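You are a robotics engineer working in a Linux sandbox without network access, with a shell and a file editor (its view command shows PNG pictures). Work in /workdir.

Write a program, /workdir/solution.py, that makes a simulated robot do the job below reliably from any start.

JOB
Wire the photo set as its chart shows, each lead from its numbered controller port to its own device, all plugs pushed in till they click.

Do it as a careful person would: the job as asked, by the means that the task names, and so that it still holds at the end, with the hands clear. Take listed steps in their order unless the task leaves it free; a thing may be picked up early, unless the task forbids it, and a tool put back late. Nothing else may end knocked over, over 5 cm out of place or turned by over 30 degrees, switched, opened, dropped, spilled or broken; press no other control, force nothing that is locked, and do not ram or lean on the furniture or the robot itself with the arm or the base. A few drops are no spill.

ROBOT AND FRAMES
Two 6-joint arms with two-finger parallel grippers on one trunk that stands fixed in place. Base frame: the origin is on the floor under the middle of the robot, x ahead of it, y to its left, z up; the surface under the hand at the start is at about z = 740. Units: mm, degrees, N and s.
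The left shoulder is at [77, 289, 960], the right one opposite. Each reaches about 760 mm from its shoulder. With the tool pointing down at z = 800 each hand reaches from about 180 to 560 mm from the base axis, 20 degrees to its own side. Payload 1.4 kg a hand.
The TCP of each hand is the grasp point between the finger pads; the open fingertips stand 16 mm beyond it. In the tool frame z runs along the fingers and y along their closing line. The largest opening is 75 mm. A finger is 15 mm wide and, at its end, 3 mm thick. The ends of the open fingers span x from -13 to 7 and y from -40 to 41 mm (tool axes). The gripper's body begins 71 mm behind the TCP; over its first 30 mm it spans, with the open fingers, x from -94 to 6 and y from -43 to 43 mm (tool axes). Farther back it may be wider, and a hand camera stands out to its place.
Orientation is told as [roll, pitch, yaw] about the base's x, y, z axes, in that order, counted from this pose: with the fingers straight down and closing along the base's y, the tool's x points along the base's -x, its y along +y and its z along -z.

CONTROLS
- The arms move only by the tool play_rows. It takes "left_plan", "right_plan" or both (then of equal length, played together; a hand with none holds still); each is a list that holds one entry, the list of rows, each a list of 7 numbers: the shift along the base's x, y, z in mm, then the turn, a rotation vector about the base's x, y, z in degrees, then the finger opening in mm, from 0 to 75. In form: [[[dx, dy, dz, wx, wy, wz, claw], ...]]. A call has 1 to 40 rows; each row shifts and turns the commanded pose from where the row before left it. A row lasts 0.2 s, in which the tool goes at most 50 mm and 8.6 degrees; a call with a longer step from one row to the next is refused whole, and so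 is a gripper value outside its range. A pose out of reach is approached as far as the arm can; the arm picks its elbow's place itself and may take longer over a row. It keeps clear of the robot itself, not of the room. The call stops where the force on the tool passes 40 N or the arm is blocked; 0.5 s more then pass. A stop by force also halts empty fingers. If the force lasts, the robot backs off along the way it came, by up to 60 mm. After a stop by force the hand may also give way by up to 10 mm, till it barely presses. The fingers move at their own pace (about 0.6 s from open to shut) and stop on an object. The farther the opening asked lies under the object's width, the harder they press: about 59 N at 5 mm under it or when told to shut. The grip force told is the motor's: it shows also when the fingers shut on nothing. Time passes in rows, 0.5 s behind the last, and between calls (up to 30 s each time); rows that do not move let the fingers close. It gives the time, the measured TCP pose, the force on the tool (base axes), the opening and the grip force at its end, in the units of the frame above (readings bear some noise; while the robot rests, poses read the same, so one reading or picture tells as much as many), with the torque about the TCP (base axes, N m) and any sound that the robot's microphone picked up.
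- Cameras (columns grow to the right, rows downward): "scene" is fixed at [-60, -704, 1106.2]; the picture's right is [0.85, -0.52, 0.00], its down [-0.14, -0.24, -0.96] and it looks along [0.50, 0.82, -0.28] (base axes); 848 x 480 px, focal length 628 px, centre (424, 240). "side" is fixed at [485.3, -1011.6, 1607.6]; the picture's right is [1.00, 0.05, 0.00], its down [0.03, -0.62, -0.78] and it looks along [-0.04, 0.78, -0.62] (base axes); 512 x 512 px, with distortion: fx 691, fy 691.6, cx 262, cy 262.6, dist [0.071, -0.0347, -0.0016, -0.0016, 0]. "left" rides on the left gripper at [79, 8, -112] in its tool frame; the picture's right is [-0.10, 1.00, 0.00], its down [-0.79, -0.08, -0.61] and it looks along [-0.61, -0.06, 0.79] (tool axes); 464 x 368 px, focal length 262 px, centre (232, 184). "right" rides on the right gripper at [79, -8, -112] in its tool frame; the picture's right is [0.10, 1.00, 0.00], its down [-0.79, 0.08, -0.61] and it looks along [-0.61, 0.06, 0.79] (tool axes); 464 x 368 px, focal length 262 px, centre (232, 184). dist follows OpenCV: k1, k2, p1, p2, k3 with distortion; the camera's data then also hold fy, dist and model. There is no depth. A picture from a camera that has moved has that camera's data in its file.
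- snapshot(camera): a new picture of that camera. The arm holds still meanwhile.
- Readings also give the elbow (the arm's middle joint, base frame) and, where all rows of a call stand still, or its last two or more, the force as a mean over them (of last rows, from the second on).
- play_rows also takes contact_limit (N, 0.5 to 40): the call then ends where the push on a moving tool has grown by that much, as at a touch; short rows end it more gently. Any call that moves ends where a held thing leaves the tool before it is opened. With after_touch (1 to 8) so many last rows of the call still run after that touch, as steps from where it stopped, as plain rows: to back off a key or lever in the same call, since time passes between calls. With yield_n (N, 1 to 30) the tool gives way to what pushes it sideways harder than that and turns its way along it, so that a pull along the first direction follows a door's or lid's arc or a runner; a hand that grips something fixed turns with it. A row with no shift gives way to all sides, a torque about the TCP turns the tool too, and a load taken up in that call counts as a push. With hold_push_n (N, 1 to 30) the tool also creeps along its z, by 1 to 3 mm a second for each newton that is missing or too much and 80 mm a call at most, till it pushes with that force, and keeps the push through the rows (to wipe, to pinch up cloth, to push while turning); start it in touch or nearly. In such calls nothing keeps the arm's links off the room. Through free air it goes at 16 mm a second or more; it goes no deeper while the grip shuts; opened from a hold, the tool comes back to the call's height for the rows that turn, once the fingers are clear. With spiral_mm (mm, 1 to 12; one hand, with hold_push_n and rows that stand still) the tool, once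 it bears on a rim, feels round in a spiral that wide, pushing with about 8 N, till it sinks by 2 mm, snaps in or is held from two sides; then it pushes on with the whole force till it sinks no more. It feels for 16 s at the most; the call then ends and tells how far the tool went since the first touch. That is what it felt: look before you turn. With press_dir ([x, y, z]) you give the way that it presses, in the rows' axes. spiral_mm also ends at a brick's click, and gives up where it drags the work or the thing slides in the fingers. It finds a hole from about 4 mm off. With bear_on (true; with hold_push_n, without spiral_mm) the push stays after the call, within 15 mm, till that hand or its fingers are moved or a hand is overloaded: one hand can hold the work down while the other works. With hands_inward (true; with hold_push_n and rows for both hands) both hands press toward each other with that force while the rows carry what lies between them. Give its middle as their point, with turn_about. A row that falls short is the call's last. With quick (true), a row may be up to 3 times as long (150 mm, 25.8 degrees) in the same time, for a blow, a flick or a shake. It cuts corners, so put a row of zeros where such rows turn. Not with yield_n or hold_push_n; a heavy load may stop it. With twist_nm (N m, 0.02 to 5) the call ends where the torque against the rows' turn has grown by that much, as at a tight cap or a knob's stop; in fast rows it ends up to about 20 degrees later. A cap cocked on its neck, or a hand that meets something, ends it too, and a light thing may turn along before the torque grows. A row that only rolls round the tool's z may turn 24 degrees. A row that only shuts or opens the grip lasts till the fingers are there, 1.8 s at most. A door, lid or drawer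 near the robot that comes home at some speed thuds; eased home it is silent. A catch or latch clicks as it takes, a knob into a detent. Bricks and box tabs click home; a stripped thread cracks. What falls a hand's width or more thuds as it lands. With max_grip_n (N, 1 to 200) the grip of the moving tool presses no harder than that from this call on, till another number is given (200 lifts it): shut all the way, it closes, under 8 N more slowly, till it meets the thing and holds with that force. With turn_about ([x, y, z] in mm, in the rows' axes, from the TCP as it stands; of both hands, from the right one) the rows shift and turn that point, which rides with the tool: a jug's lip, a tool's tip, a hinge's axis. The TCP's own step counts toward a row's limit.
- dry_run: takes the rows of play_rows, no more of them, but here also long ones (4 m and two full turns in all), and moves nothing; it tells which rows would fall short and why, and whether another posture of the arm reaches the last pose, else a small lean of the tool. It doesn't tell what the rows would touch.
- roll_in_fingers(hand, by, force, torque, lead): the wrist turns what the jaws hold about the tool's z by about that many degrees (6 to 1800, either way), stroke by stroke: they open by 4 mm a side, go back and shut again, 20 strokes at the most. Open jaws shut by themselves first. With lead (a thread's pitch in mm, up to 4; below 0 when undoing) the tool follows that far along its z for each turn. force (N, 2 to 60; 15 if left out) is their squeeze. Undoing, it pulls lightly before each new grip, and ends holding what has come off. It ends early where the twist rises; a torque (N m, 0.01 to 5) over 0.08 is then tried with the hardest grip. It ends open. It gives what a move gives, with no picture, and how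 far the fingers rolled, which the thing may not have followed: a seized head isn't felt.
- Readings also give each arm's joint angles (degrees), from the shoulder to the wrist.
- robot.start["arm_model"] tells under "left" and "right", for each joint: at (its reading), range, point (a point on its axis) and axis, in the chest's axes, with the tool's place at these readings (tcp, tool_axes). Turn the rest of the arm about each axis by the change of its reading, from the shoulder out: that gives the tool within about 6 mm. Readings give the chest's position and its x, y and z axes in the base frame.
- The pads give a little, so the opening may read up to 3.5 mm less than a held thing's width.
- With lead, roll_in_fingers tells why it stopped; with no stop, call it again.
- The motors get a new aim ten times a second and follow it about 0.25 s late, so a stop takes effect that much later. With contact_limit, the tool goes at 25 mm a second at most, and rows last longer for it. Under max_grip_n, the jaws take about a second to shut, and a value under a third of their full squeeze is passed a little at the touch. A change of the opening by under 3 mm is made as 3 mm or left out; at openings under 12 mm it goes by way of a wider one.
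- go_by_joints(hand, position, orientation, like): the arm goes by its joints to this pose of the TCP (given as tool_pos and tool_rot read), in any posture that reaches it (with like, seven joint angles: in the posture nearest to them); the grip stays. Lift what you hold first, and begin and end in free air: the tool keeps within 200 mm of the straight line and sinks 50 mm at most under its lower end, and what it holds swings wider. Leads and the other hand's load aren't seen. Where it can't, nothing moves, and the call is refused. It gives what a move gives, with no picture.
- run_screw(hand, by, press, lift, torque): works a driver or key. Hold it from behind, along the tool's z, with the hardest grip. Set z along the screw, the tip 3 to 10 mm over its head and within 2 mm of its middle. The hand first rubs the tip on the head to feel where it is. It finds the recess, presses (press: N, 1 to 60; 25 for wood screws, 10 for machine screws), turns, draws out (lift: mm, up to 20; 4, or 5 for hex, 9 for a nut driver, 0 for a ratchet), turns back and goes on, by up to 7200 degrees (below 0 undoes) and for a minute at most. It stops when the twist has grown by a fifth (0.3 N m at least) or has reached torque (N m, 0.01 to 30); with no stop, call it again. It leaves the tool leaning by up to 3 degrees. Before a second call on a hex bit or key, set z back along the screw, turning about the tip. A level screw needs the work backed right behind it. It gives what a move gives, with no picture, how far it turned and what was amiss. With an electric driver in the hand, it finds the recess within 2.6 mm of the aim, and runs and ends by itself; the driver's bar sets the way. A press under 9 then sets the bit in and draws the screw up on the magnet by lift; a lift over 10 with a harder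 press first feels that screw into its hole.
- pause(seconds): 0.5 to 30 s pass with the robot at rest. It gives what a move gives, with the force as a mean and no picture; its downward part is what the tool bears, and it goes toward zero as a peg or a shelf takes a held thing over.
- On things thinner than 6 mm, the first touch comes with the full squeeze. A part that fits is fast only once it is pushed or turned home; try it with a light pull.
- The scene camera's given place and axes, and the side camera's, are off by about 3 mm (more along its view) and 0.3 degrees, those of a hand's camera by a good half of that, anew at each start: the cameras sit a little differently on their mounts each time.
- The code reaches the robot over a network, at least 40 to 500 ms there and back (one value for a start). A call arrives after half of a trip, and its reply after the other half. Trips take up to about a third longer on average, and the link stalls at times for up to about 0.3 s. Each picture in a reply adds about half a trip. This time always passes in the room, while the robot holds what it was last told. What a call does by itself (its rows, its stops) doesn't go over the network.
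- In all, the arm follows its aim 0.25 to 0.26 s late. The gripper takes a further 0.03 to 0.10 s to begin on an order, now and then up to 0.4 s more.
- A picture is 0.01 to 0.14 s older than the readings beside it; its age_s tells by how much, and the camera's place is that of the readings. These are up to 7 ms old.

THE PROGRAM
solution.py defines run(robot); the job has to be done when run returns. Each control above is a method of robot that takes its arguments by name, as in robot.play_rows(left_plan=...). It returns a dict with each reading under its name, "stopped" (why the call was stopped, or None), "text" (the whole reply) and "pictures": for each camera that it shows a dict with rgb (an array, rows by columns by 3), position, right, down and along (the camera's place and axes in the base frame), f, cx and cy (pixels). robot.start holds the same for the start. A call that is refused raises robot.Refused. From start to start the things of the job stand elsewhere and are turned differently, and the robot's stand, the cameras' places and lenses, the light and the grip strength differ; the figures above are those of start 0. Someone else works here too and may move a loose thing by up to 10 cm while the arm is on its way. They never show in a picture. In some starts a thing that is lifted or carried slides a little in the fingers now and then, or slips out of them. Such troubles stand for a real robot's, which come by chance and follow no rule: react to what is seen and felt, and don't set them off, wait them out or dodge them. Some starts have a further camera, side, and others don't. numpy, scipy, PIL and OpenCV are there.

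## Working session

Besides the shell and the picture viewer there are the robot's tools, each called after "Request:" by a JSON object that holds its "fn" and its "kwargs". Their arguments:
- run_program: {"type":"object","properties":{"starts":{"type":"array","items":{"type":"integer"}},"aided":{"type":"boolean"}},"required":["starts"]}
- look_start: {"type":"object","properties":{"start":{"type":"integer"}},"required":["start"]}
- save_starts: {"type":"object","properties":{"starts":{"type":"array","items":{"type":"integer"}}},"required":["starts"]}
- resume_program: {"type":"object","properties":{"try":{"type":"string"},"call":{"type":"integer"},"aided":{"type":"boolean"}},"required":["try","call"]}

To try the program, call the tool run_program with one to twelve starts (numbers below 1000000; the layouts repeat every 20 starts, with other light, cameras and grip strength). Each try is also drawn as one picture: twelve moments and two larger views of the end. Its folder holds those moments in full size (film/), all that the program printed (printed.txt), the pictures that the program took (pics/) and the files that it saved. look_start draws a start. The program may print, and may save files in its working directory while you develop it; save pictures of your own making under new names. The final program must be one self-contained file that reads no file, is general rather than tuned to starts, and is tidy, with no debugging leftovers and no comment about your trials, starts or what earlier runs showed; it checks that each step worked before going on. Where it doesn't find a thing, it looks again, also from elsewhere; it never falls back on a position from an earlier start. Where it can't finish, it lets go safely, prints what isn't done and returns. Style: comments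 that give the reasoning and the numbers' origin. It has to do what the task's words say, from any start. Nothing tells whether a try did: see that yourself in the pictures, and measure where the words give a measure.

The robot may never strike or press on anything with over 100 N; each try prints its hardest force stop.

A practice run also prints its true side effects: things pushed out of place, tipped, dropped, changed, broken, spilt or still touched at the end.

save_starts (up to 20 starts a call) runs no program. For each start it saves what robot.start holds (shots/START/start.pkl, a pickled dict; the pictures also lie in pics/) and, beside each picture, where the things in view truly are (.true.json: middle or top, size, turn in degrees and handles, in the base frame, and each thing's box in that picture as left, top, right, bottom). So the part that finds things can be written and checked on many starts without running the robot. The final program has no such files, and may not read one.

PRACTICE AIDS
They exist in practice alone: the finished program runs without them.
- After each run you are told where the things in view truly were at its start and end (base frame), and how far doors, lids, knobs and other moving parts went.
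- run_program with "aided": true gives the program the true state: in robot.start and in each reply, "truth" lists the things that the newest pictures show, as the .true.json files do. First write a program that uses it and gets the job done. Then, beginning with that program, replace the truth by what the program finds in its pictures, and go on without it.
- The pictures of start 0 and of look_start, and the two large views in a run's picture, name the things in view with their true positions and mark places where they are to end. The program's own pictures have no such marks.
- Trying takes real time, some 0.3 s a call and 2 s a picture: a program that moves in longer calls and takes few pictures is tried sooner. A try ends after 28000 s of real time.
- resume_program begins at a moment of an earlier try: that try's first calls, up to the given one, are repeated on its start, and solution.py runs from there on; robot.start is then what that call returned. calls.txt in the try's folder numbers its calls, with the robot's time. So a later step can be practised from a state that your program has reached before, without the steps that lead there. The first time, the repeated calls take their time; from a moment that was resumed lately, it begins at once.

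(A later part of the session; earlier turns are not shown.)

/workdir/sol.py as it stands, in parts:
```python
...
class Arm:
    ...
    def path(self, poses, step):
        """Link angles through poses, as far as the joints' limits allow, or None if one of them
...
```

View /workdir/runs/025_start244/film.png

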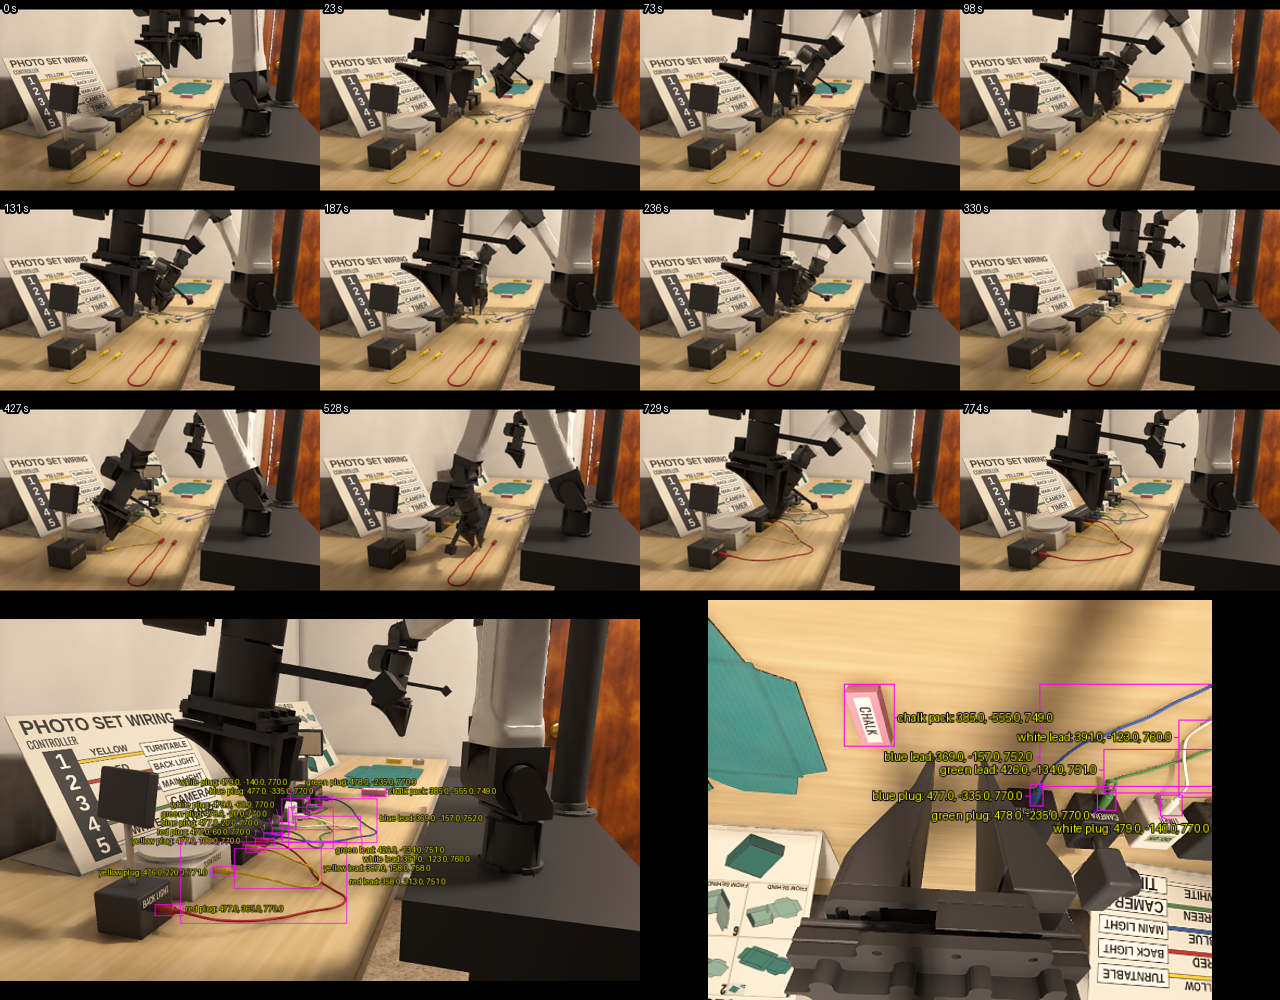

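View /workdir/runs/025_start249/film.png

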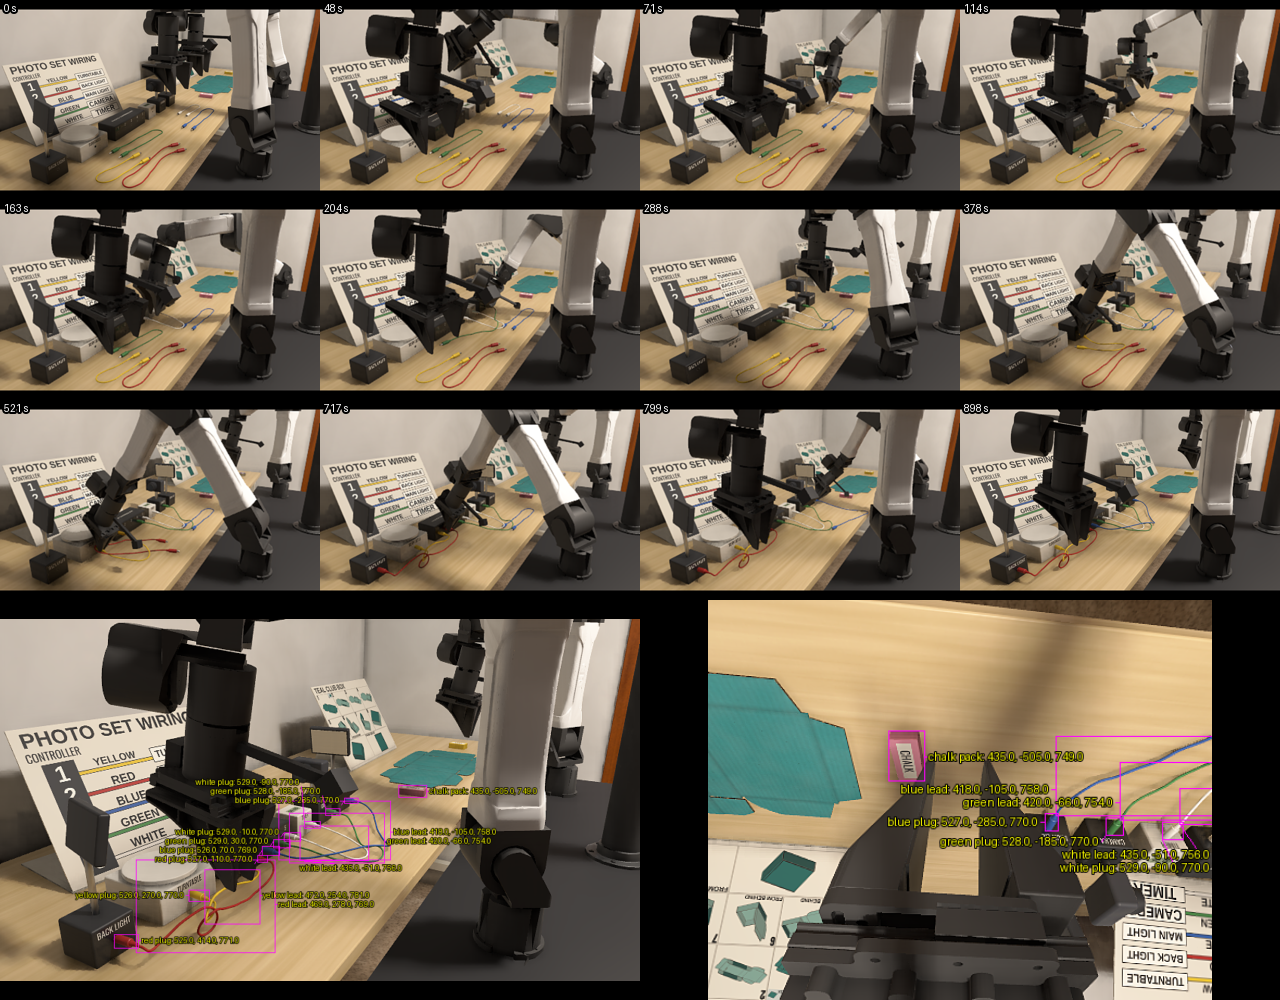

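Request:
{"fn": "run_program", "kwargs": {"starts": [252,253,254,255,256,257,258,259,272,273,277,278]}}

```text
start 252: the program ran to its end; ended at 667 s after 377 calls; force stops 0; side effects: none; picture: runs/026_start252/film.png
truly, at the start (base frame, mm): yellow lead middle [442.0, 329.0, 743.0]; yellow plug middle [450.0, 233.0, 746.0], turned -162.0 degrees; yellow plug middle [490.0, 246.0, 746.0], turned -162.0 degrees; red lead middle [265.0, 301.0, 733.0]; red plug middle [297.0, 159.0, 746.0], turned -157.0 degrees; red plug middle [335.0, 176.0, 746.0], turned -157.0 degrees; blue lead middle [295.0, -76.0, 742.0]; blue plug middle [311.0, 69.0, 746.0], turned -14.0 degrees; blue plug middle [352.0, 59.0, 746.0], turned -14.0 degrees; green lead middle [459.0, -56.0, 742.0]; green plug middle [445.0, 30.0, 746.0], turned 27.0 degrees; green plug middle [483.0, 49.0, 746.0], turned 27.0 degrees; white lead middle [358.0, -204.0, 743.0]; white plug middle [396.0, -113.0, 746.0], turned -35.0 degrees; white plug middle [431.0, -137.0, 746.0], turned -35.0 degrees
truly, at the end (base frame, mm): yellow lead middle [438.0, 211.0, 756.0]; yellow plug middle [527.0, 150.0, 770.0], turned -90.0 degrees; yellow plug middle [526.0, 270.0, 771.0], turned -90.0 degrees; red lead middle [408.0, 264.0, 752.0]; red plug middle [527.0, 110.0, 770.0], turned -89.0 degrees; red plug middle [527.0, 415.0, 770.0], turned -87.0 degrees; blue lead middle [418.0, -106.0, 754.0]; blue plug middle [527.0, 69.0, 770.0], turned -88.0 degrees; blue plug middle [525.0, -285.0, 770.0], turned -91.0 degrees; green lead middle [487.0, -63.0, 769.0]; green plug middle [529.0, 30.0, 770.0], turned -90.0 degrees; green plug middle [529.0, -185.0, 770.0], turned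 -90.0 degrees; white lead middle [435.0, -51.0, 756.0]; white plug middle [529.0, -10.0, 770.0], turned -90.0 degrees; white plug middle [529.0, -90.0, 770.0], turned -90.0 degrees; chalk pack middle [435.0, -505.0, 749.0], turned 7.0 degrees
truly, parts that move: teal club box lid flap turns from 90 (shut) to 0 (open) degrees: 0 at the start, 0 to 0 on the way, 0 at the end
port 5 to timer, white: done
port 4 to camera, green: done
port 1 to turntable, yellow: done
port 2 to back light, red: done
port 3 to main light, blue: done

start 253: the program ran to its end; ended at 1266 s after 570 calls; force stops 0; side effects: none; picture: runs/026_start253/film.png
truly, at the start (base frame, mm): yellow lead middle [458.0, 421.0, 742.0]; yellow plug middle [415.0, 337.0, 746.0], turned 163.0 degrees; yellow plug middle [456.0, 325.0, 746.0], turned 163.0 degrees; red lead middle [307.0, 205.0, 742.0]; red plug middle [259.0, 68.0, 746.0], turned 169.0 degrees; red plug middle [300.0, 60.0, 746.0], turned 169.0 degrees; blue lead middle [244.0, -234.0, 742.0]; blue plug middle [252.0, -89.0, 746.0], turned -11.0 degrees; blue plug middle [293.0, -97.0, 746.0], turned -11.0 degrees; green lead middle [457.0, 21.0, 742.0]; green plug middle [420.0, 143.0, 746.0], turned 8.0 degrees; green plug middle [461.0, 149.0, 746.0], turned 8.0 degrees; white lead middle [469.0, -314.0, 742.0]; white plug middle [423.0, -235.0, 746.0], turned 30.0 degrees; white plug middle [459.0, -214.0, 746.0], turned 30.0 degrees
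truly, at the end (base frame, mm): yellow lead middle [393.0, 215.0, 760.0]; yellow plug middle [475.0, 270.0, 769.0], turned 90.0 degrees; yellow plug middle [477.0, 150.0, 770.0], turned -91.0 degrees; red lead middle [358.0, 263.0, 751.0]; red plug middle [477.0, 110.0, 770.0], turned -89.0 degrees; red plug middle [477.0, 415.0, 769.0], turned -90.0 degrees; blue lead middle [368.0, -106.0, 752.0]; blue plug middle [476.0, 70.0, 769.0], turned -90.0 degrees; blue plug middle [475.0, -285.0, 770.0], turned -91.0 degrees; green lead middle [406.0, -62.0, 759.0]; green plug middle [479.0, 30.0, 770.0], turned -90.0 degrees; green plug middle [478.0, -185.0, 770.0], turned -91.0 degrees; white lead middle [388.0, -57.0, 756.0]; white plug middle [479.0, -10.0, 770.0], turned -89.0 degrees; white plug middle [478.0, -90.0, 770.0], turned -90.0 degrees; chalk pack middle [385.0, -505.0, 749.0], turned 7.0 degrees
port 5 to timer, white: done
port 4 to camera, green: done
port 1 to turntable, yellow: done
port 2 to back light, red: done
port 3 to main light, blue: done

start 254: the program ran to its end; ended at 685 s after 365 calls; force stops 0; side effects: none; picture: runs/026_start254/film.png
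truly, at the start (base frame, mm): yellow lead middle [464.0, 286.0, 743.0]; yellow plug middle [408.0, 208.0, 746.0], turned 157.0 degrees; yellow plug middle [447.0, 191.0, 746.0], turned 157.0 degrees; red lead middle [282.0, 279.0, 741.0]; red plug middle [313.0, 137.0, 746.0], turned -159.0 degrees; red plug middle [352.0, 152.0, 746.0], turned -159.0 degrees; blue lead middle [303.0, -260.0, 742.0]; blue plug middle [334.0, -118.0, 746.0], turned -21.0 degrees; blue plug middle [373.0, -133.0, 746.0], turned -21.0 degrees; green lead middle [437.0, -56.0, 742.0]; green plug middle [399.0, 66.0, 746.0], turned 8.0 degrees; green plug middle [441.0, 72.0, 746.0], turned 8.0 degrees; white lead middle [506.0, -318.0, 742.0]; white plug middle [458.0, -233.0, 746.0], turned 18.0 degrees; white plug middle [497.0, -220.0, 746.0], turned 18.0 degrees
truly, at the end (base frame, mm): yellow lead middle [437.0, 109.0, 756.0]; yellow plug middle [527.0, 50.0, 770.0], turned -91.0 degrees; yellow plug middle [525.0, 170.0, 771.0], turned -90.0 degrees; red lead middle [407.0, 164.0, 751.0]; red plug middle [527.0, 10.0, 770.0], turned -90.0 degrees; red plug middle [527.0, 315.0, 769.0], turned -89.0 degrees; blue lead middle [418.0, -207.0, 755.0]; blue plug middle [525.0, -30.0, 770.0], turned -90.0 degrees; blue plug middle [526.0, -385.0, 770.0], turned -90.0 degrees; green lead middle [423.0, -178.0, 752.0]; green plug middle [529.0, -70.0, 770.0], turned -90.0 degrees; green plug middle [529.0, -285.0, 770.0], turned -90.0 degrees; white lead middle [434.0, -154.0, 756.0]; white plug middle [528.0, -110.0, 770.0], turned -90.0 degrees; white plug middle [528.0, -190.0, 770.0], turned -90.0 degrees; chalk pack middle [435.0, -605.0, 749.0], turned 7.0 degrees
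port 5 to timer, white: done
port 4 to camera, green: done
port 1 to turntable, yellow: done
port 2 to back light, red: done
port 3 to main light, blue: done

start 255: the program ran to its end; ended at 657 s after 358 calls; force stops 0; side effects: none; picture: runs/026_start255/film.png
truly, at the start (base frame, mm): yellow lead middle [335.0, 248.0, 743.0]; yellow plug middle [350.0, 154.0, 746.0], turned -160.0 degrees; yellow plug middle [385.0, 167.0, 746.0], turned -160.0 degrees; red lead middle [310.0, 175.0, 743.0]; red plug middle [277.0, 39.0, 746.0], turned -180.0 degrees; red plug middle [318.0, 24.0, 746.0], turned 174.0 degrees; blue lead middle [252.0, -301.0, 742.0]; blue plug middle [240.0, -156.0, 746.0], turned -3.0 degrees; blue plug middle [282.0, -158.0, 746.0], turned -3.0 degrees; green lead middle [370.0, -139.0, 742.0]; green plug middle [357.0, -11.0, 746.0], turned -3.0 degrees; green plug middle [399.0, -14.0, 746.0], turned -3.0 degrees; white lead middle [436.0, -419.0, 743.0]; white plug middle [421.0, -322.0, 746.0], turned -4.0 degrees; white plug middle [463.0, -324.0, 746.0], turned -4.0 degrees; chalk pack middle [385.0, -605.0, 749.0], turned 7.0 degrees
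truly, at the end (base frame, mm): yellow lead middle [439.0, 161.0, 771.0]; yellow plug middle [476.0, 51.0, 770.0], turned -93.0 degrees; yellow plug middle [477.0, 170.0, 770.0], turned -91.0 degrees; red lead middle [388.0, 164.0, 756.0]; red plug middle [477.0, 10.0, 770.0], turned -91.0 degrees; red plug middle [477.0, 315.0, 770.0], turned -89.0 degrees; blue lead middle [369.0, -207.0, 755.0]; blue plug middle [477.0, -30.0, 770.0], turned -90.0 degrees; blue plug middle [477.0, -385.0, 770.0], turned -90.0 degrees; green lead middle [371.0, -179.0, 751.0]; green plug middle [479.0, -70.0, 770.0], turned -90.0 degrees; green plug middle [477.0, -285.0, 770.0], turned -90.0 degrees; white lead middle [385.0, -158.0, 756.0]; white plug middle [478.0, -110.0, 770.0], turned -89.0 degrees; white plug middle [479.0, -190.0, 770.0], turned -90.0 degrees; chalk pack middle [385.0, -605.0, 749.0], turned 7.0 degrees
port 5 to timer, white: done
port 4 to camera, green: done
port 1 to turntable, yellow: done
port 2 to back light, red: done
port 3 to main light, blue: done

start 256: the program ran to its end; ended at 578 s after 346 calls; force stops 0; side effects: none; picture: runs/026_start256/film.png
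truly, at the start (base frame, mm): yellow lead middle [482.0, 191.0, 743.0]; yellow plug middle [416.0, 121.0, 746.0], turned 150.0 degrees; yellow plug middle [452.0, 100.0, 746.0], turned 150.0 degrees; red lead middle [380.0, 124.0, 742.0]; red plug middle [311.0, -4.0, 746.0], turned 160.0 degrees; red plug middle [350.0, -18.0, 746.0], turned 160.0 degrees; blue lead middle [277.0, -326.0, 741.0]; blue plug middle [295.0, -182.0, 746.0], turned -15.0 degrees; blue plug middle [336.0, -193.0, 746.0], turned -15.0 degrees; green lead middle [460.0, -99.0, 742.0]; green plug middle [446.0, 28.0, 746.0], turned -3.0 degrees; green plug middle [488.0, 26.0, 746.0], turned -3.0 degrees; white lead middle [498.0, -415.0, 743.0]; white plug middle [467.0, -322.0, 746.0], turned 6.0 degrees; white plug middle [509.0, -317.0, 746.0], turned 6.0 degrees
truly, at the end (base frame, mm): yellow lead middle [438.0, 60.0, 757.0]; yellow plug middle [527.0, 0.0, 770.0], turned -91.0 degrees; yellow plug middle [526.0, 120.0, 771.0], turned -89.0 degrees; red lead middle [407.0, 114.0, 751.0]; red plug middle [526.0, -40.0, 770.0], turned -92.0 degrees; red plug middle [527.0, 265.0, 770.0], turned -89.0 degrees; blue lead middle [419.0, -257.0, 754.0]; blue plug middle [527.0, -80.0, 770.0], turned -90.0 degrees; blue plug middle [527.0, -435.0, 770.0], turned -90.0 degrees; green lead middle [422.0, -226.0, 750.0]; green plug middle [529.0, -120.0, 770.0], turned -90.0 degrees; green plug middle [527.0, -335.0, 770.0], turned -90.0 degrees; white lead middle [435.0, -206.0, 756.0]; white plug middle [529.0, -160.0, 770.0], turned -90.0 degrees; white plug middle [528.0, -240.0, 770.0], turned -90.0 degrees; chalk pack middle [435.0, -655.0, 749.0], turned 7.0 degrees
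port 5 to timer, white: done
port 4 to camera, green: done
port 1 to turntable, yellow: done
port 2 to back light, red: done
port 3 to main light, blue: done

start 257: the program ran to its end; ended at 662 s after 358 calls; force stops 0; side effects: none; picture: runs/026_start257/film.png
truly, at the start (base frame, mm): yellow lead middle [510.0, 227.0, 742.0]; yellow plug middle [454.0, 155.0, 746.0], turned 146.0 degrees; yellow plug middle [489.0, 132.0, 746.0], turned 146.0 degrees; red lead middle [436.0, 73.0, 742.0]; red plug middle [435.0, -60.0, 746.0], turned 166.0 degrees; red plug middle [476.0, -71.0, 746.0], turned 166.0 degrees; blue lead middle [307.0, -353.0, 742.0]; blue plug middle [313.0, -208.0, 746.0], turned -10.0 degrees; blue plug middle [354.0, -215.0, 746.0], turned -10.0 degrees; green lead middle [393.0, -110.0, 742.0]; green plug middle [369.0, 18.0, 746.0], turned -10.0 degrees; green plug middle [410.0, 11.0, 746.0], turned -10.0 degrees; white lead middle [499.0, -277.0, 743.0]; white plug middle [468.0, -184.0, 746.0], turned 6.0 degrees; white plug middle [510.0, -180.0, 746.0], turned 6.0 degrees
truly, at the end (base frame, mm): yellow lead middle [438.0, 106.0, 756.0]; yellow plug middle [527.0, 50.0, 770.0], turned -91.0 degrees; yellow plug middle [527.0, 170.0, 771.0], turned -89.0 degrees; red lead middle [410.0, 157.0, 748.0]; red plug middle [527.0, 10.0, 770.0], turned -92.0 degrees; red plug middle [526.0, 315.0, 769.0], turned -90.0 degrees; blue lead middle [423.0, -203.0, 756.0]; blue plug middle [527.0, -30.0, 770.0], turned -89.0 degrees; blue plug middle [526.0, -385.0, 769.0], turned -88.0 degrees; green lead middle [436.0, -190.0, 754.0]; green plug middle [528.0, -70.0, 770.0], turned -89.0 degrees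; green plug middle [529.0, -285.0, 770.0], turned -90.0 degrees; white lead middle [435.0, -159.0, 757.0]; white plug middle [528.0, -110.0, 770.0], turned -90.0 degrees; white plug middle [528.0, -190.0, 770.0], turned -90.0 degrees; chalk pack middle [435.0, -605.0, 749.0], turned 7.0 degrees
port 5 to timer, white: done
port 4 to camera, green: done
port 1 to turntable, yellow: done
port 2 to back light, red: done
port 3 to main light, blue: done

start 258: the program ran to its end; ended at 716 s after 372 calls; force stops 0; side effects: none; picture: runs/026_start258/film.png
truly, at the start (base frame, mm): yellow lead middle [500.0, 117.0, 743.0]; yellow plug middle [431.0, 52.0, 746.0], turned 143.0 degrees; yellow plug middle [465.0, 27.0, 746.0], turned 143.0 degrees; red lead middle [387.0, 166.0, 742.0]; red plug middle [345.0, 27.0, 746.0], turned 171.0 degrees; red plug middle [387.0, 20.0, 746.0], turned 171.0 degrees; blue lead middle [341.0, -341.0, 742.0]; blue plug middle [315.0, -198.0, 746.0], turned 2.0 degrees; blue plug middle [357.0, -197.0, 746.0], turned 2.0 degrees; green lead middle [432.0, -202.0, 742.0]; green plug middle [424.0, -74.0, 746.0], turned -6.0 degrees; green plug middle [466.0, -78.0, 746.0], turned -6.0 degrees; white lead middle [494.0, -399.0, 743.0]; white plug middle [429.0, -326.0, 746.0], turned 29.0 degrees; white plug middle [466.0, -305.0, 746.0], turned 29.0 degrees
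truly, at the end (base frame, mm): yellow lead middle [438.0, 7.0, 756.0]; yellow plug middle [527.0, -50.0, 770.0], turned -91.0 degrees; yellow plug middle [526.0, 70.0, 770.0], turned -89.0 degrees; red lead middle [407.0, 63.0, 752.0]; red plug middle [527.0, -90.0, 770.0], turned -91.0 degrees; red plug middle [527.0, 215.0, 770.0], turned -89.0 degrees; blue lead middle [419.0, -306.0, 754.0]; blue plug middle [527.0, -130.0, 770.0], turned -90.0 degrees; blue plug middle [527.0, -485.0, 770.0], turned -90.0 degrees; green lead middle [415.0, -284.0, 752.0]; green plug middle [528.0, -170.0, 770.0], turned -90.0 degrees; green plug middle [529.0, -385.0, 770.0], turned -90.0 degrees; white lead middle [503.0, -292.0, 757.0]; white plug middle [528.0, -290.0, 771.0], turned -89.0 degrees; white plug middle [529.0, -210.0, 770.0], turned -90.0 degrees; chalk pack middle [435.0, -705.0, 749.0], turned 7.0 degrees
port 5 to timer, white: done
port 4 to camera, green: done
port 1 to turntable, yellow: done
port 2 to back light, red: done
port 3 to main light, blue: done

start 259: the program ran to its end; ended at 1078 s after 538 calls; force stops 0; side effects: none; picture: runs/026_start259/film.png
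truly, at the start (base frame, mm): yellow lead middle [414.0, 236.0, 743.0]; yellow plug middle [359.0, 157.0, 746.0], turned 157.0 degrees; yellow plug middle [397.0, 141.0, 746.0], turned 157.0 degrees; red lead middle [342.0, 211.0, 742.0]; red plug middle [279.0, 79.0, 746.0], turned 162.0 degrees; red plug middle [319.0, 67.0, 746.0], turned 162.0 degrees; blue lead middle [236.0, -288.0, 741.0]; blue plug middle [289.0, -153.0, 746.0], turned -30.0 degrees; blue plug middle [326.0, -174.0, 746.0], turned -30.0 degrees; green lead middle [462.0, -75.0, 742.0]; green plug middle [418.0, 38.0, 746.0], turned 26.0 degrees; green plug middle [456.0, 56.0, 746.0], turned 26.0 degrees; white lead middle [391.0, -385.0, 743.0]; white plug middle [361.0, -291.0, 746.0], turned 6.0 degrees; white plug middle [403.0, -287.0, 746.0], turned 6.0 degrees
truly, at the end (base frame, mm): yellow lead middle [388.0, 60.0, 755.0]; yellow plug middle [476.0, 0.0, 770.0], turned -91.0 degrees; yellow plug middle [476.0, 120.0, 771.0], turned -90.0 degrees; red lead middle [356.0, 109.0, 755.0]; red plug middle [477.0, 265.0, 770.0], turned 90.0 degrees; red plug middle [477.0, -40.0, 770.0], turned -91.0 degrees; blue lead middle [370.0, -257.0, 754.0]; blue plug middle [477.0, -80.0, 771.0], turned -90.0 degrees; blue plug middle [476.0, -435.0, 770.0], turned -90.0 degrees; green lead middle [375.0, -220.0, 750.0]; green plug middle [479.0, -120.0, 770.0], turned -90.0 degrees; green plug middle [478.0, -335.0, 770.0], turned -90.0 degrees; white lead middle [385.0, -204.0, 756.0]; white plug middle [479.0, -160.0, 770.0], turned -90.0 degrees; white plug middle [479.0, -240.0, 770.0], turned -90.0 degrees; chalk pack middle [385.0, -655.0, 749.0], turned 7.0 degrees
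port 5 to timer, white: done
port 4 to camera, green: done
port 1 to turntable, yellow: done
port 2 to back light, red: done
port 3 to main light, blue: done

start 272: the program ran to its end; ended at 782 s after 418 calls; force stops 0; side effects: none; picture: runs/026_start272/film.png
truly, at the start (base frame, mm): yellow lead middle [442.0, 329.0, 743.0]; yellow plug middle [450.0, 233.0, 746.0], turned -162.0 degrees; yellow plug middle [490.0, 246.0, 746.0], turned -162.0 degrees; red lead middle [265.0, 301.0, 733.0]; red plug middle [297.0, 159.0, 746.0], turned -157.0 degrees; red plug middle [335.0, 176.0, 746.0], turned -157.0 degrees; blue lead middle [295.0, -76.0, 742.0]; blue plug middle [311.0, 69.0, 746.0], turned -14.0 degrees; blue plug middle [352.0, 59.0, 746.0], turned -14.0 degrees; green lead middle [459.0, -56.0, 742.0]; green plug middle [445.0, 30.0, 746.0], turned 27.0 degrees; green plug middle [483.0, 49.0, 746.0], turned 27.0 degrees; white lead middle [358.0, -204.0, 743.0]; white plug middle [396.0, -113.0, 746.0], turned -35.0 degrees; white plug middle [431.0, -137.0, 746.0], turned -35.0 degrees
truly, at the end (base frame, mm): yellow lead middle [437.0, 211.0, 755.0]; yellow plug middle [527.0, 150.0, 770.0], turned -90.0 degrees; yellow plug middle [526.0, 270.0, 770.0], turned -90.0 degrees; red lead middle [408.0, 263.0, 751.0]; red plug middle [527.0, 110.0, 769.0], turned -89.0 degrees; red plug middle [527.0, 415.0, 769.0], turned -85.0 degrees; blue lead middle [418.0, -106.0, 754.0]; blue plug middle [527.0, 70.0, 771.0], turned -90.0 degrees; blue plug middle [526.0, -285.0, 770.0], turned -90.0 degrees; green lead middle [508.0, -62.0, 767.0]; green plug middle [529.0, 30.0, 770.0], turned -89.0 degrees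; green plug middle [529.0, -185.0, 770.0], turned -90.0 degrees; white lead middle [436.0, -50.0, 755.0]; white plug middle [528.0, -10.0, 770.0], turned -90.0 degrees; white plug middle [529.0, -90.0, 770.0], turned -90.0 degrees; chalk pack middle [435.0, -505.0, 749.0], turned 7.0 degrees
port 5 to timer, white: done
port 4 to camera, green: done
port 1 to turntable, yellow: done
port 2 to back light, red: done
port 3 to main light, blue: done

start 273: the program ran to its end; ended at 705 s after 364 calls; force stops 0; side effects: none; picture: runs/026_start273/film.png
truly, at the start (base frame, mm): yellow lead middle [458.0, 421.0, 742.0]; yellow plug middle [415.0, 337.0, 746.0], turned 163.0 degrees; yellow plug middle [456.0, 325.0, 746.0], turned 163.0 degrees; red lead middle [307.0, 205.0, 742.0]; red plug middle [259.0, 68.0, 746.0], turned 169.0 degrees; red plug middle [300.0, 60.0, 746.0], turned 169.0 degrees; blue lead middle [244.0, -234.0, 742.0]; blue plug middle [252.0, -89.0, 746.0], turned -11.0 degrees; blue plug middle [293.0, -97.0, 746.0], turned -11.0 degrees; green lead middle [457.0, 21.0, 742.0]; green plug middle [420.0, 143.0, 746.0], turned 8.0 degrees; green plug middle [461.0, 149.0, 746.0], turned 8.0 degrees; white lead middle [469.0, -314.0, 742.0]; white plug middle [423.0, -235.0, 746.0], turned 30.0 degrees; white plug middle [459.0, -214.0, 746.0], turned 30.0 degrees; wiring chart middle [747.0, 76.0, 873.0], turned -92.0 degrees
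truly, at the end (base frame, mm): yellow lead middle [387.0, 207.0, 758.0]; yellow plug middle [477.0, 150.0, 770.0], turned -91.0 degrees; yellow plug middle [477.0, 270.0, 770.0], turned -90.0 degrees; red lead middle [358.0, 263.0, 751.0]; red plug middle [477.0, 110.0, 770.0], turned -90.0 degrees; red plug middle [477.0, 415.0, 770.0], turned -89.0 degrees; blue lead middle [369.0, -106.0, 755.0]; blue plug middle [477.0, 70.0, 770.0], turned -90.0 degrees; blue plug middle [476.0, -285.0, 770.0], turned -90.0 degrees; green lead middle [407.0, -59.0, 759.0]; green plug middle [478.0, 30.0, 770.0], turned -90.0 degrees; green plug middle [479.0, -185.0, 770.0], turned -90.0 degrees; white lead middle [387.0, -52.0, 757.0]; white plug middle [479.0, -10.0, 770.0], turned -89.0 degrees; white plug middle [478.0, -90.0, 770.0], turned -90.0 degrees; chalk pack middle [385.0, -505.0, 749.0], turned 7.0 degrees
port 5 to timer, white: done
port 4 to camera, green: done
port 1 to turntable, yellow: done
port 2 to back light, red: done
port 3 to main light, blue: done

start 277: the program ran to its end; ended at 672 s after 380 calls; force stops 1, the hardest at 41 N; side effects: none; picture: runs/026_start277/film.png
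truly, at the start (base frame, mm): yellow lead middle [510.0, 227.0, 742.0]; yellow plug middle [454.0, 155.0, 746.0], turned 146.0 degrees; yellow plug middle [489.0, 132.0, 746.0], turned 146.0 degrees; red lead middle [436.0, 73.0, 742.0]; red plug middle [435.0, -60.0, 746.0], turned 166.0 degrees; red plug middle [476.0, -71.0, 746.0], turned 166.0 degrees; blue lead middle [307.0, -353.0, 742.0]; blue plug middle [313.0, -208.0, 746.0], turned -10.0 degrees; blue plug middle [354.0, -215.0, 746.0], turned -10.0 degrees; green lead middle [393.0, -110.0, 742.0]; green plug middle [369.0, 18.0, 746.0], turned -10.0 degrees; green plug middle [410.0, 11.0, 746.0], turned -10.0 degrees; white lead middle [499.0, -277.0, 743.0]; white plug middle [468.0, -184.0, 746.0], turned 6.0 degrees; white plug middle [510.0, -180.0, 746.0], turned 6.0 degrees
truly, at the end (base frame, mm): yellow lead middle [437.0, 108.0, 757.0]; yellow plug middle [527.0, 50.0, 770.0], turned -92.0 degrees; yellow plug middle [525.0, 170.0, 770.0], turned -90.0 degrees; red lead middle [409.0, 155.0, 749.0]; red plug middle [526.0, 10.0, 770.0], turned -91.0 degrees; red plug middle [527.0, 315.0, 770.0], turned -90.0 degrees; blue lead middle [420.0, -206.0, 754.0]; blue plug middle [527.0, -30.0, 770.0], turned -90.0 degrees; blue plug middle [526.0, -385.0, 770.0], turned -90.0 degrees; green lead middle [437.0, -190.0, 755.0]; green plug middle [529.0, -70.0, 770.0], turned -89.0 degrees; green plug middle [529.0, -285.0, 770.0], turned -90.0 degrees; white lead middle [435.0, -160.0, 756.0]; white plug middle [528.0, -110.0, 770.0], turned -90.0 degrees; white plug middle [528.0, -190.0, 770.0], turned -90.0 degrees; chalk pack middle [435.0, -605.0, 749.0], turned 7.0 degrees
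port 5 to timer, white: done
port 4 to camera, green: done
port 1 to turntable, yellow: done
port 2 to back light, red: done
port 3 to main light, blue: done

start 278: the program ran to its end; ended at 691 s after 393 calls; force stops 0; side effects: none; picture: runs/026_start278/film.png
truly, at the start (base frame, mm): yellow lead middle [500.0, 117.0, 743.0]; yellow plug middle [431.0, 52.0, 746.0], turned 143.0 degrees; yellow plug middle [465.0, 27.0, 746.0], turned 143.0 degrees; red lead middle [387.0, 166.0, 742.0]; red plug middle [345.0, 27.0, 746.0], turned 171.0 degrees; red plug middle [387.0, 20.0, 746.0], turned 171.0 degrees; blue lead middle [341.0, -341.0, 742.0]; blue plug middle [315.0, -198.0, 746.0], turned 2.0 degrees; blue plug middle [357.0, -197.0, 746.0], turned 2.0 degrees; green lead middle [432.0, -202.0, 742.0]; green plug middle [424.0, -74.0, 746.0], turned -6.0 degrees; green plug middle [466.0, -78.0, 746.0], turned -6.0 degrees; white lead middle [494.0, -399.0, 743.0]; white plug middle [429.0, -326.0, 746.0], turned 29.0 degrees; white plug middle [466.0, -305.0, 746.0], turned 29.0 degrees
truly, at the end (base frame, mm): yellow lead middle [438.0, 7.0, 755.0]; yellow plug middle [527.0, -50.0, 770.0], turned -91.0 degrees; yellow plug middle [527.0, 70.0, 770.0], turned -90.0 degrees; red lead middle [407.0, 64.0, 752.0]; red plug middle [526.0, -90.0, 771.0], turned -92.0 degrees; red plug middle [527.0, 215.0, 770.0], turned -89.0 degrees; blue lead middle [419.0, -306.0, 755.0]; blue plug middle [526.0, -130.0, 771.0], turned -91.0 degrees; blue plug middle [526.0, -485.0, 770.0], turned -90.0 degrees; green lead middle [424.0, -283.0, 752.0]; green plug middle [529.0, -170.0, 770.0], turned -90.0 degrees; green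 plug middle [529.0, -385.0, 770.0], turned -90.0 degrees; white lead middle [435.0, -255.0, 756.0]; white plug middle [528.0, -210.0, 770.0], turned -90.0 degrees; white plug middle [527.0, -290.0, 770.0], turned -90.0 degrees; chalk pack middle [435.0, -705.0, 749.0], turned 7.0 degrees
truly, parts that move: teal club box lid flap turns from 90 (shut) to 0 (open) degrees: 0 at the start, 0 to 0 on the way, 0 at the end
port 5 to timer, white: done
port 4 to camera, green: done
port 1 to turntable, yellow: done
port 2 to back light, red: done
port 3 to main light, blue: done
```

```bash
cd /workdir; cmp solution.py runs/026_start253/solution.py && cmp solution.py runs/025_start240/solution.py && echo same; for s in 253 259 277; do echo $s; ls runs/026_start$s/pics | grep -c png; done; ls runs/026_start253/pics | head -6; head -3 runs/026_start253/calls.txt
```

```text
same
253
104
259
119
277
75
000_left.json
000_left.png
000_right.json
000_right.png
000_scene.json
000_scene.png
1 2.2 s go_by_joints
2 5.0 s play_rows
3 6.1 s go_by_joints
```

View /workdir/runs/026_start253/film.png

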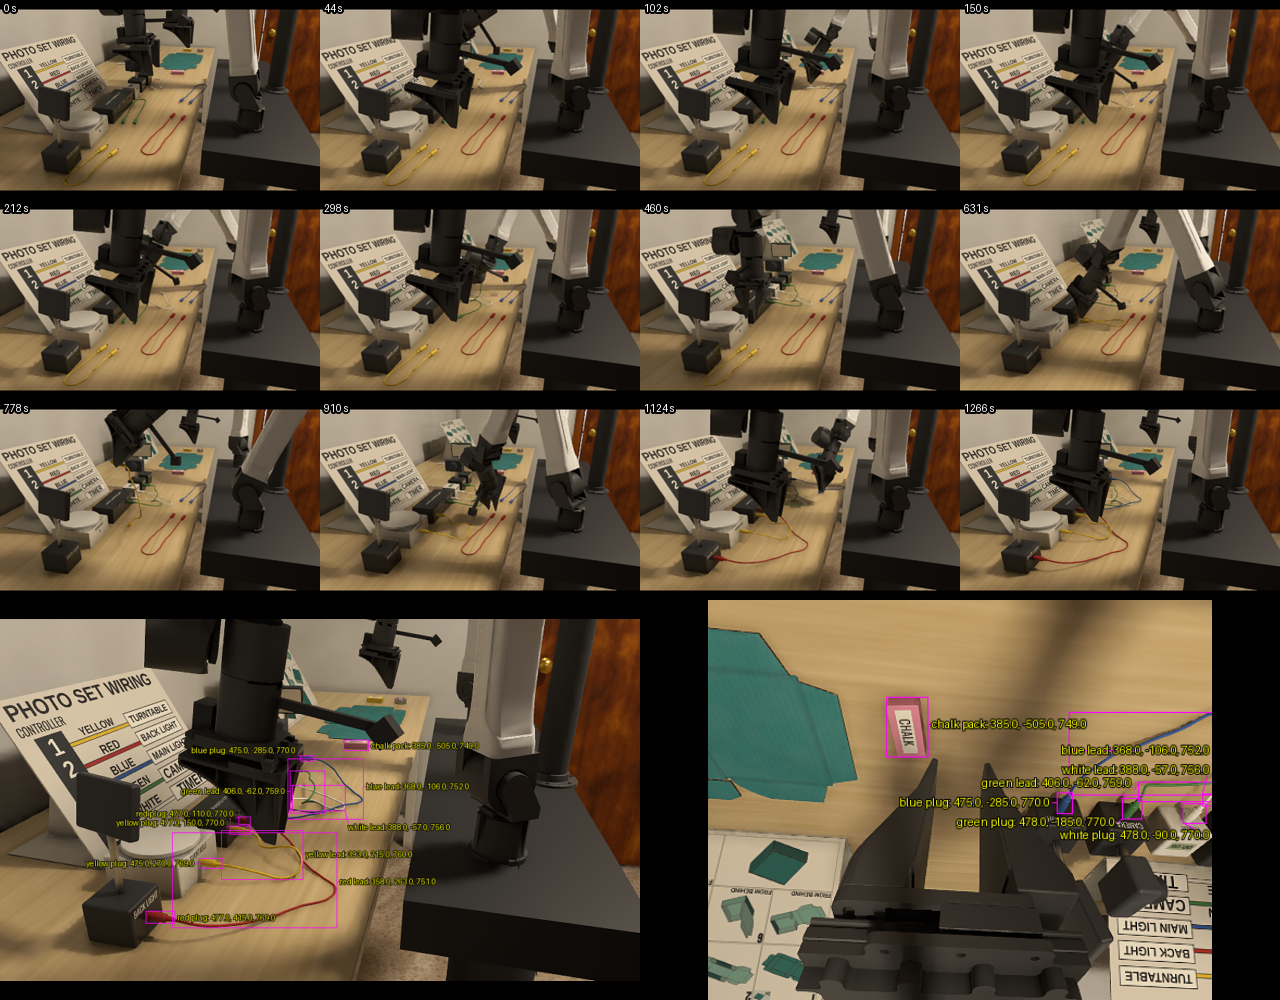

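View /workdir/runs/026_start259/film.png

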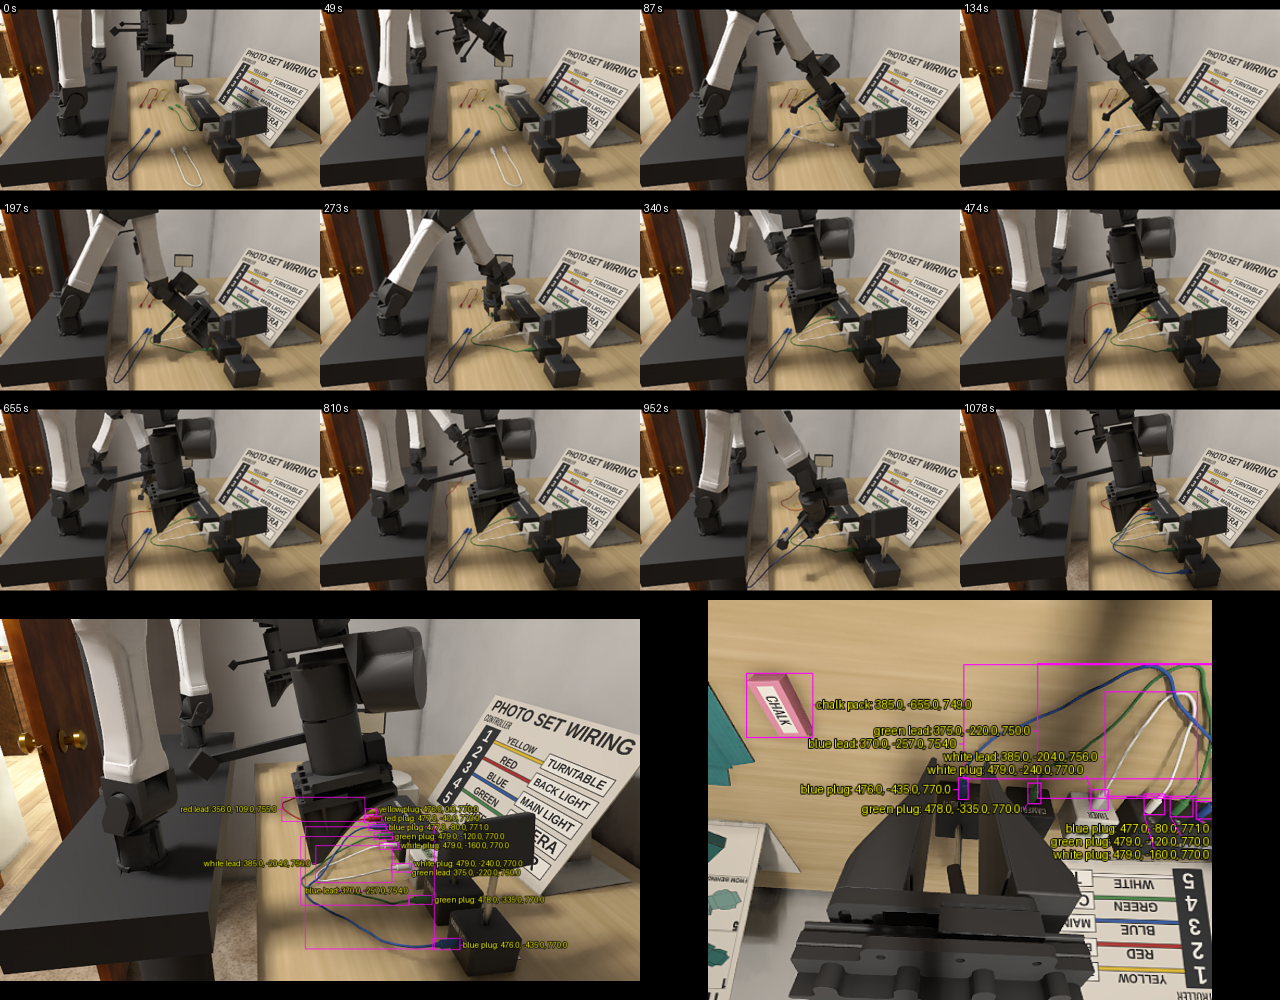

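View /workdir/runs/026_start277/film.png

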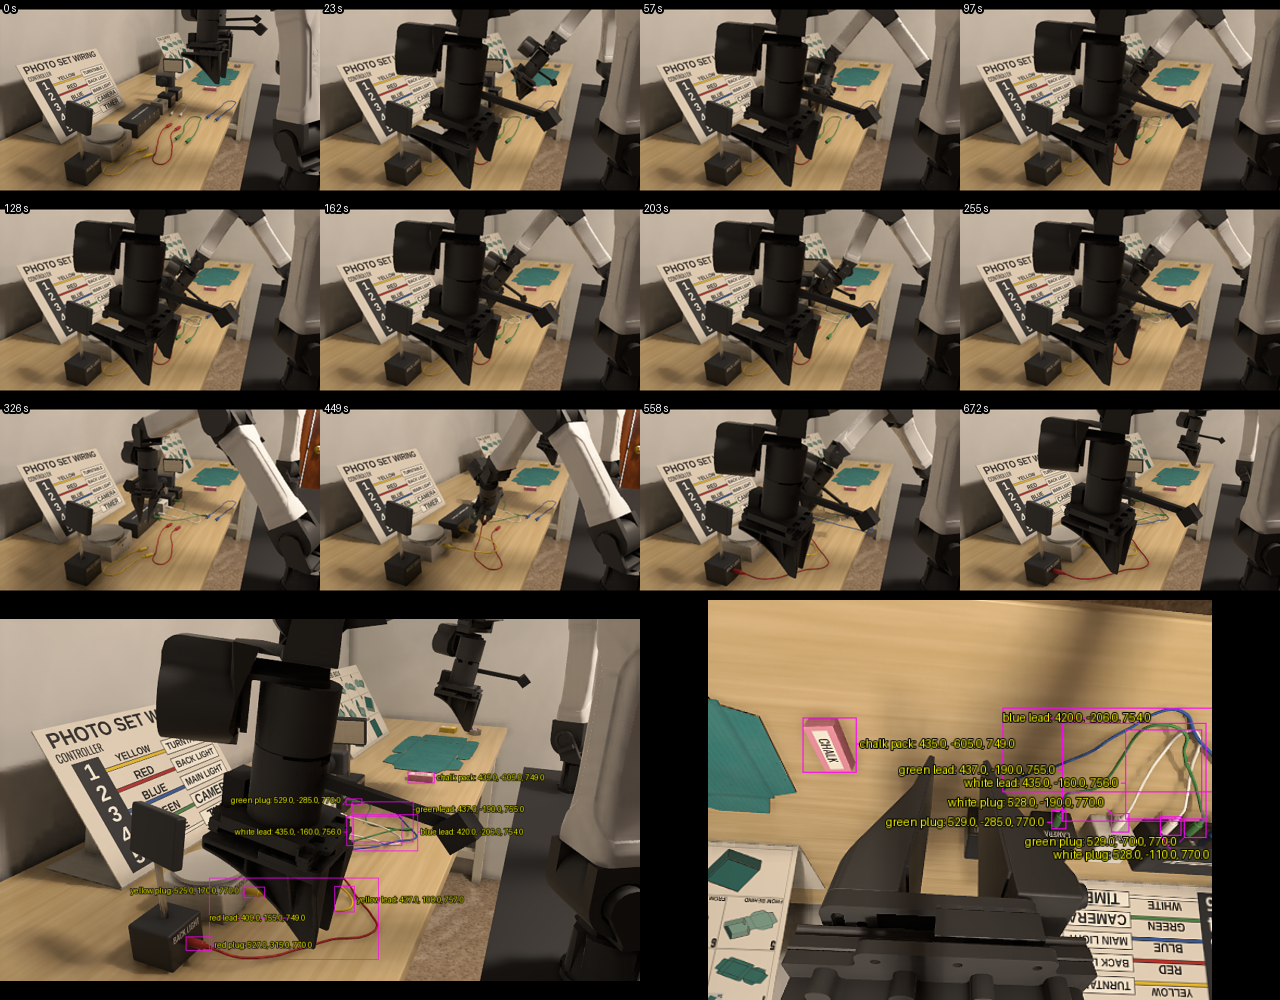

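```bash
cd /workdir && cat > sheet.py <<'E'
import sys,glob,os,cv2,numpy as np
run,side,a,b,out=sys.argv[1],sys.argv[2],int(sys.argv[3]),int(sys.argv[4]),sys.argv[5]
fs=[f for f in sorted(glob.glob(f'runs/{run}/pics/*_{side}.png'))][a:b]
T=[]
for f in fs:
    im=cv2.resize(cv2.imread(f)[:260,40:424],(288,195),interpolation=cv2.INTER_AREA)
    cv2.putText(im,os.path.basename(f)[:3],(3,14),0,0.5,(255,0,255),1); T.append(im)
while len(T)%6: T.append(np.zeros_like(T[0]))
cv2.imwrite(out,np.vstack([np.hstack(T[i:i+6]) for i in range(0,len(T),6)])); print(len(fs))
E
ls runs/026_start253/pics/*_left.png | wc -l; ls runs/026_start259/pics/*_left.png | wc -l; python sheet.py 026_start253 left 8 44 view/s253.png; python sheet.py 026_start259 left 16 58 view/s259.png
```

```text
56
73
36
42
```

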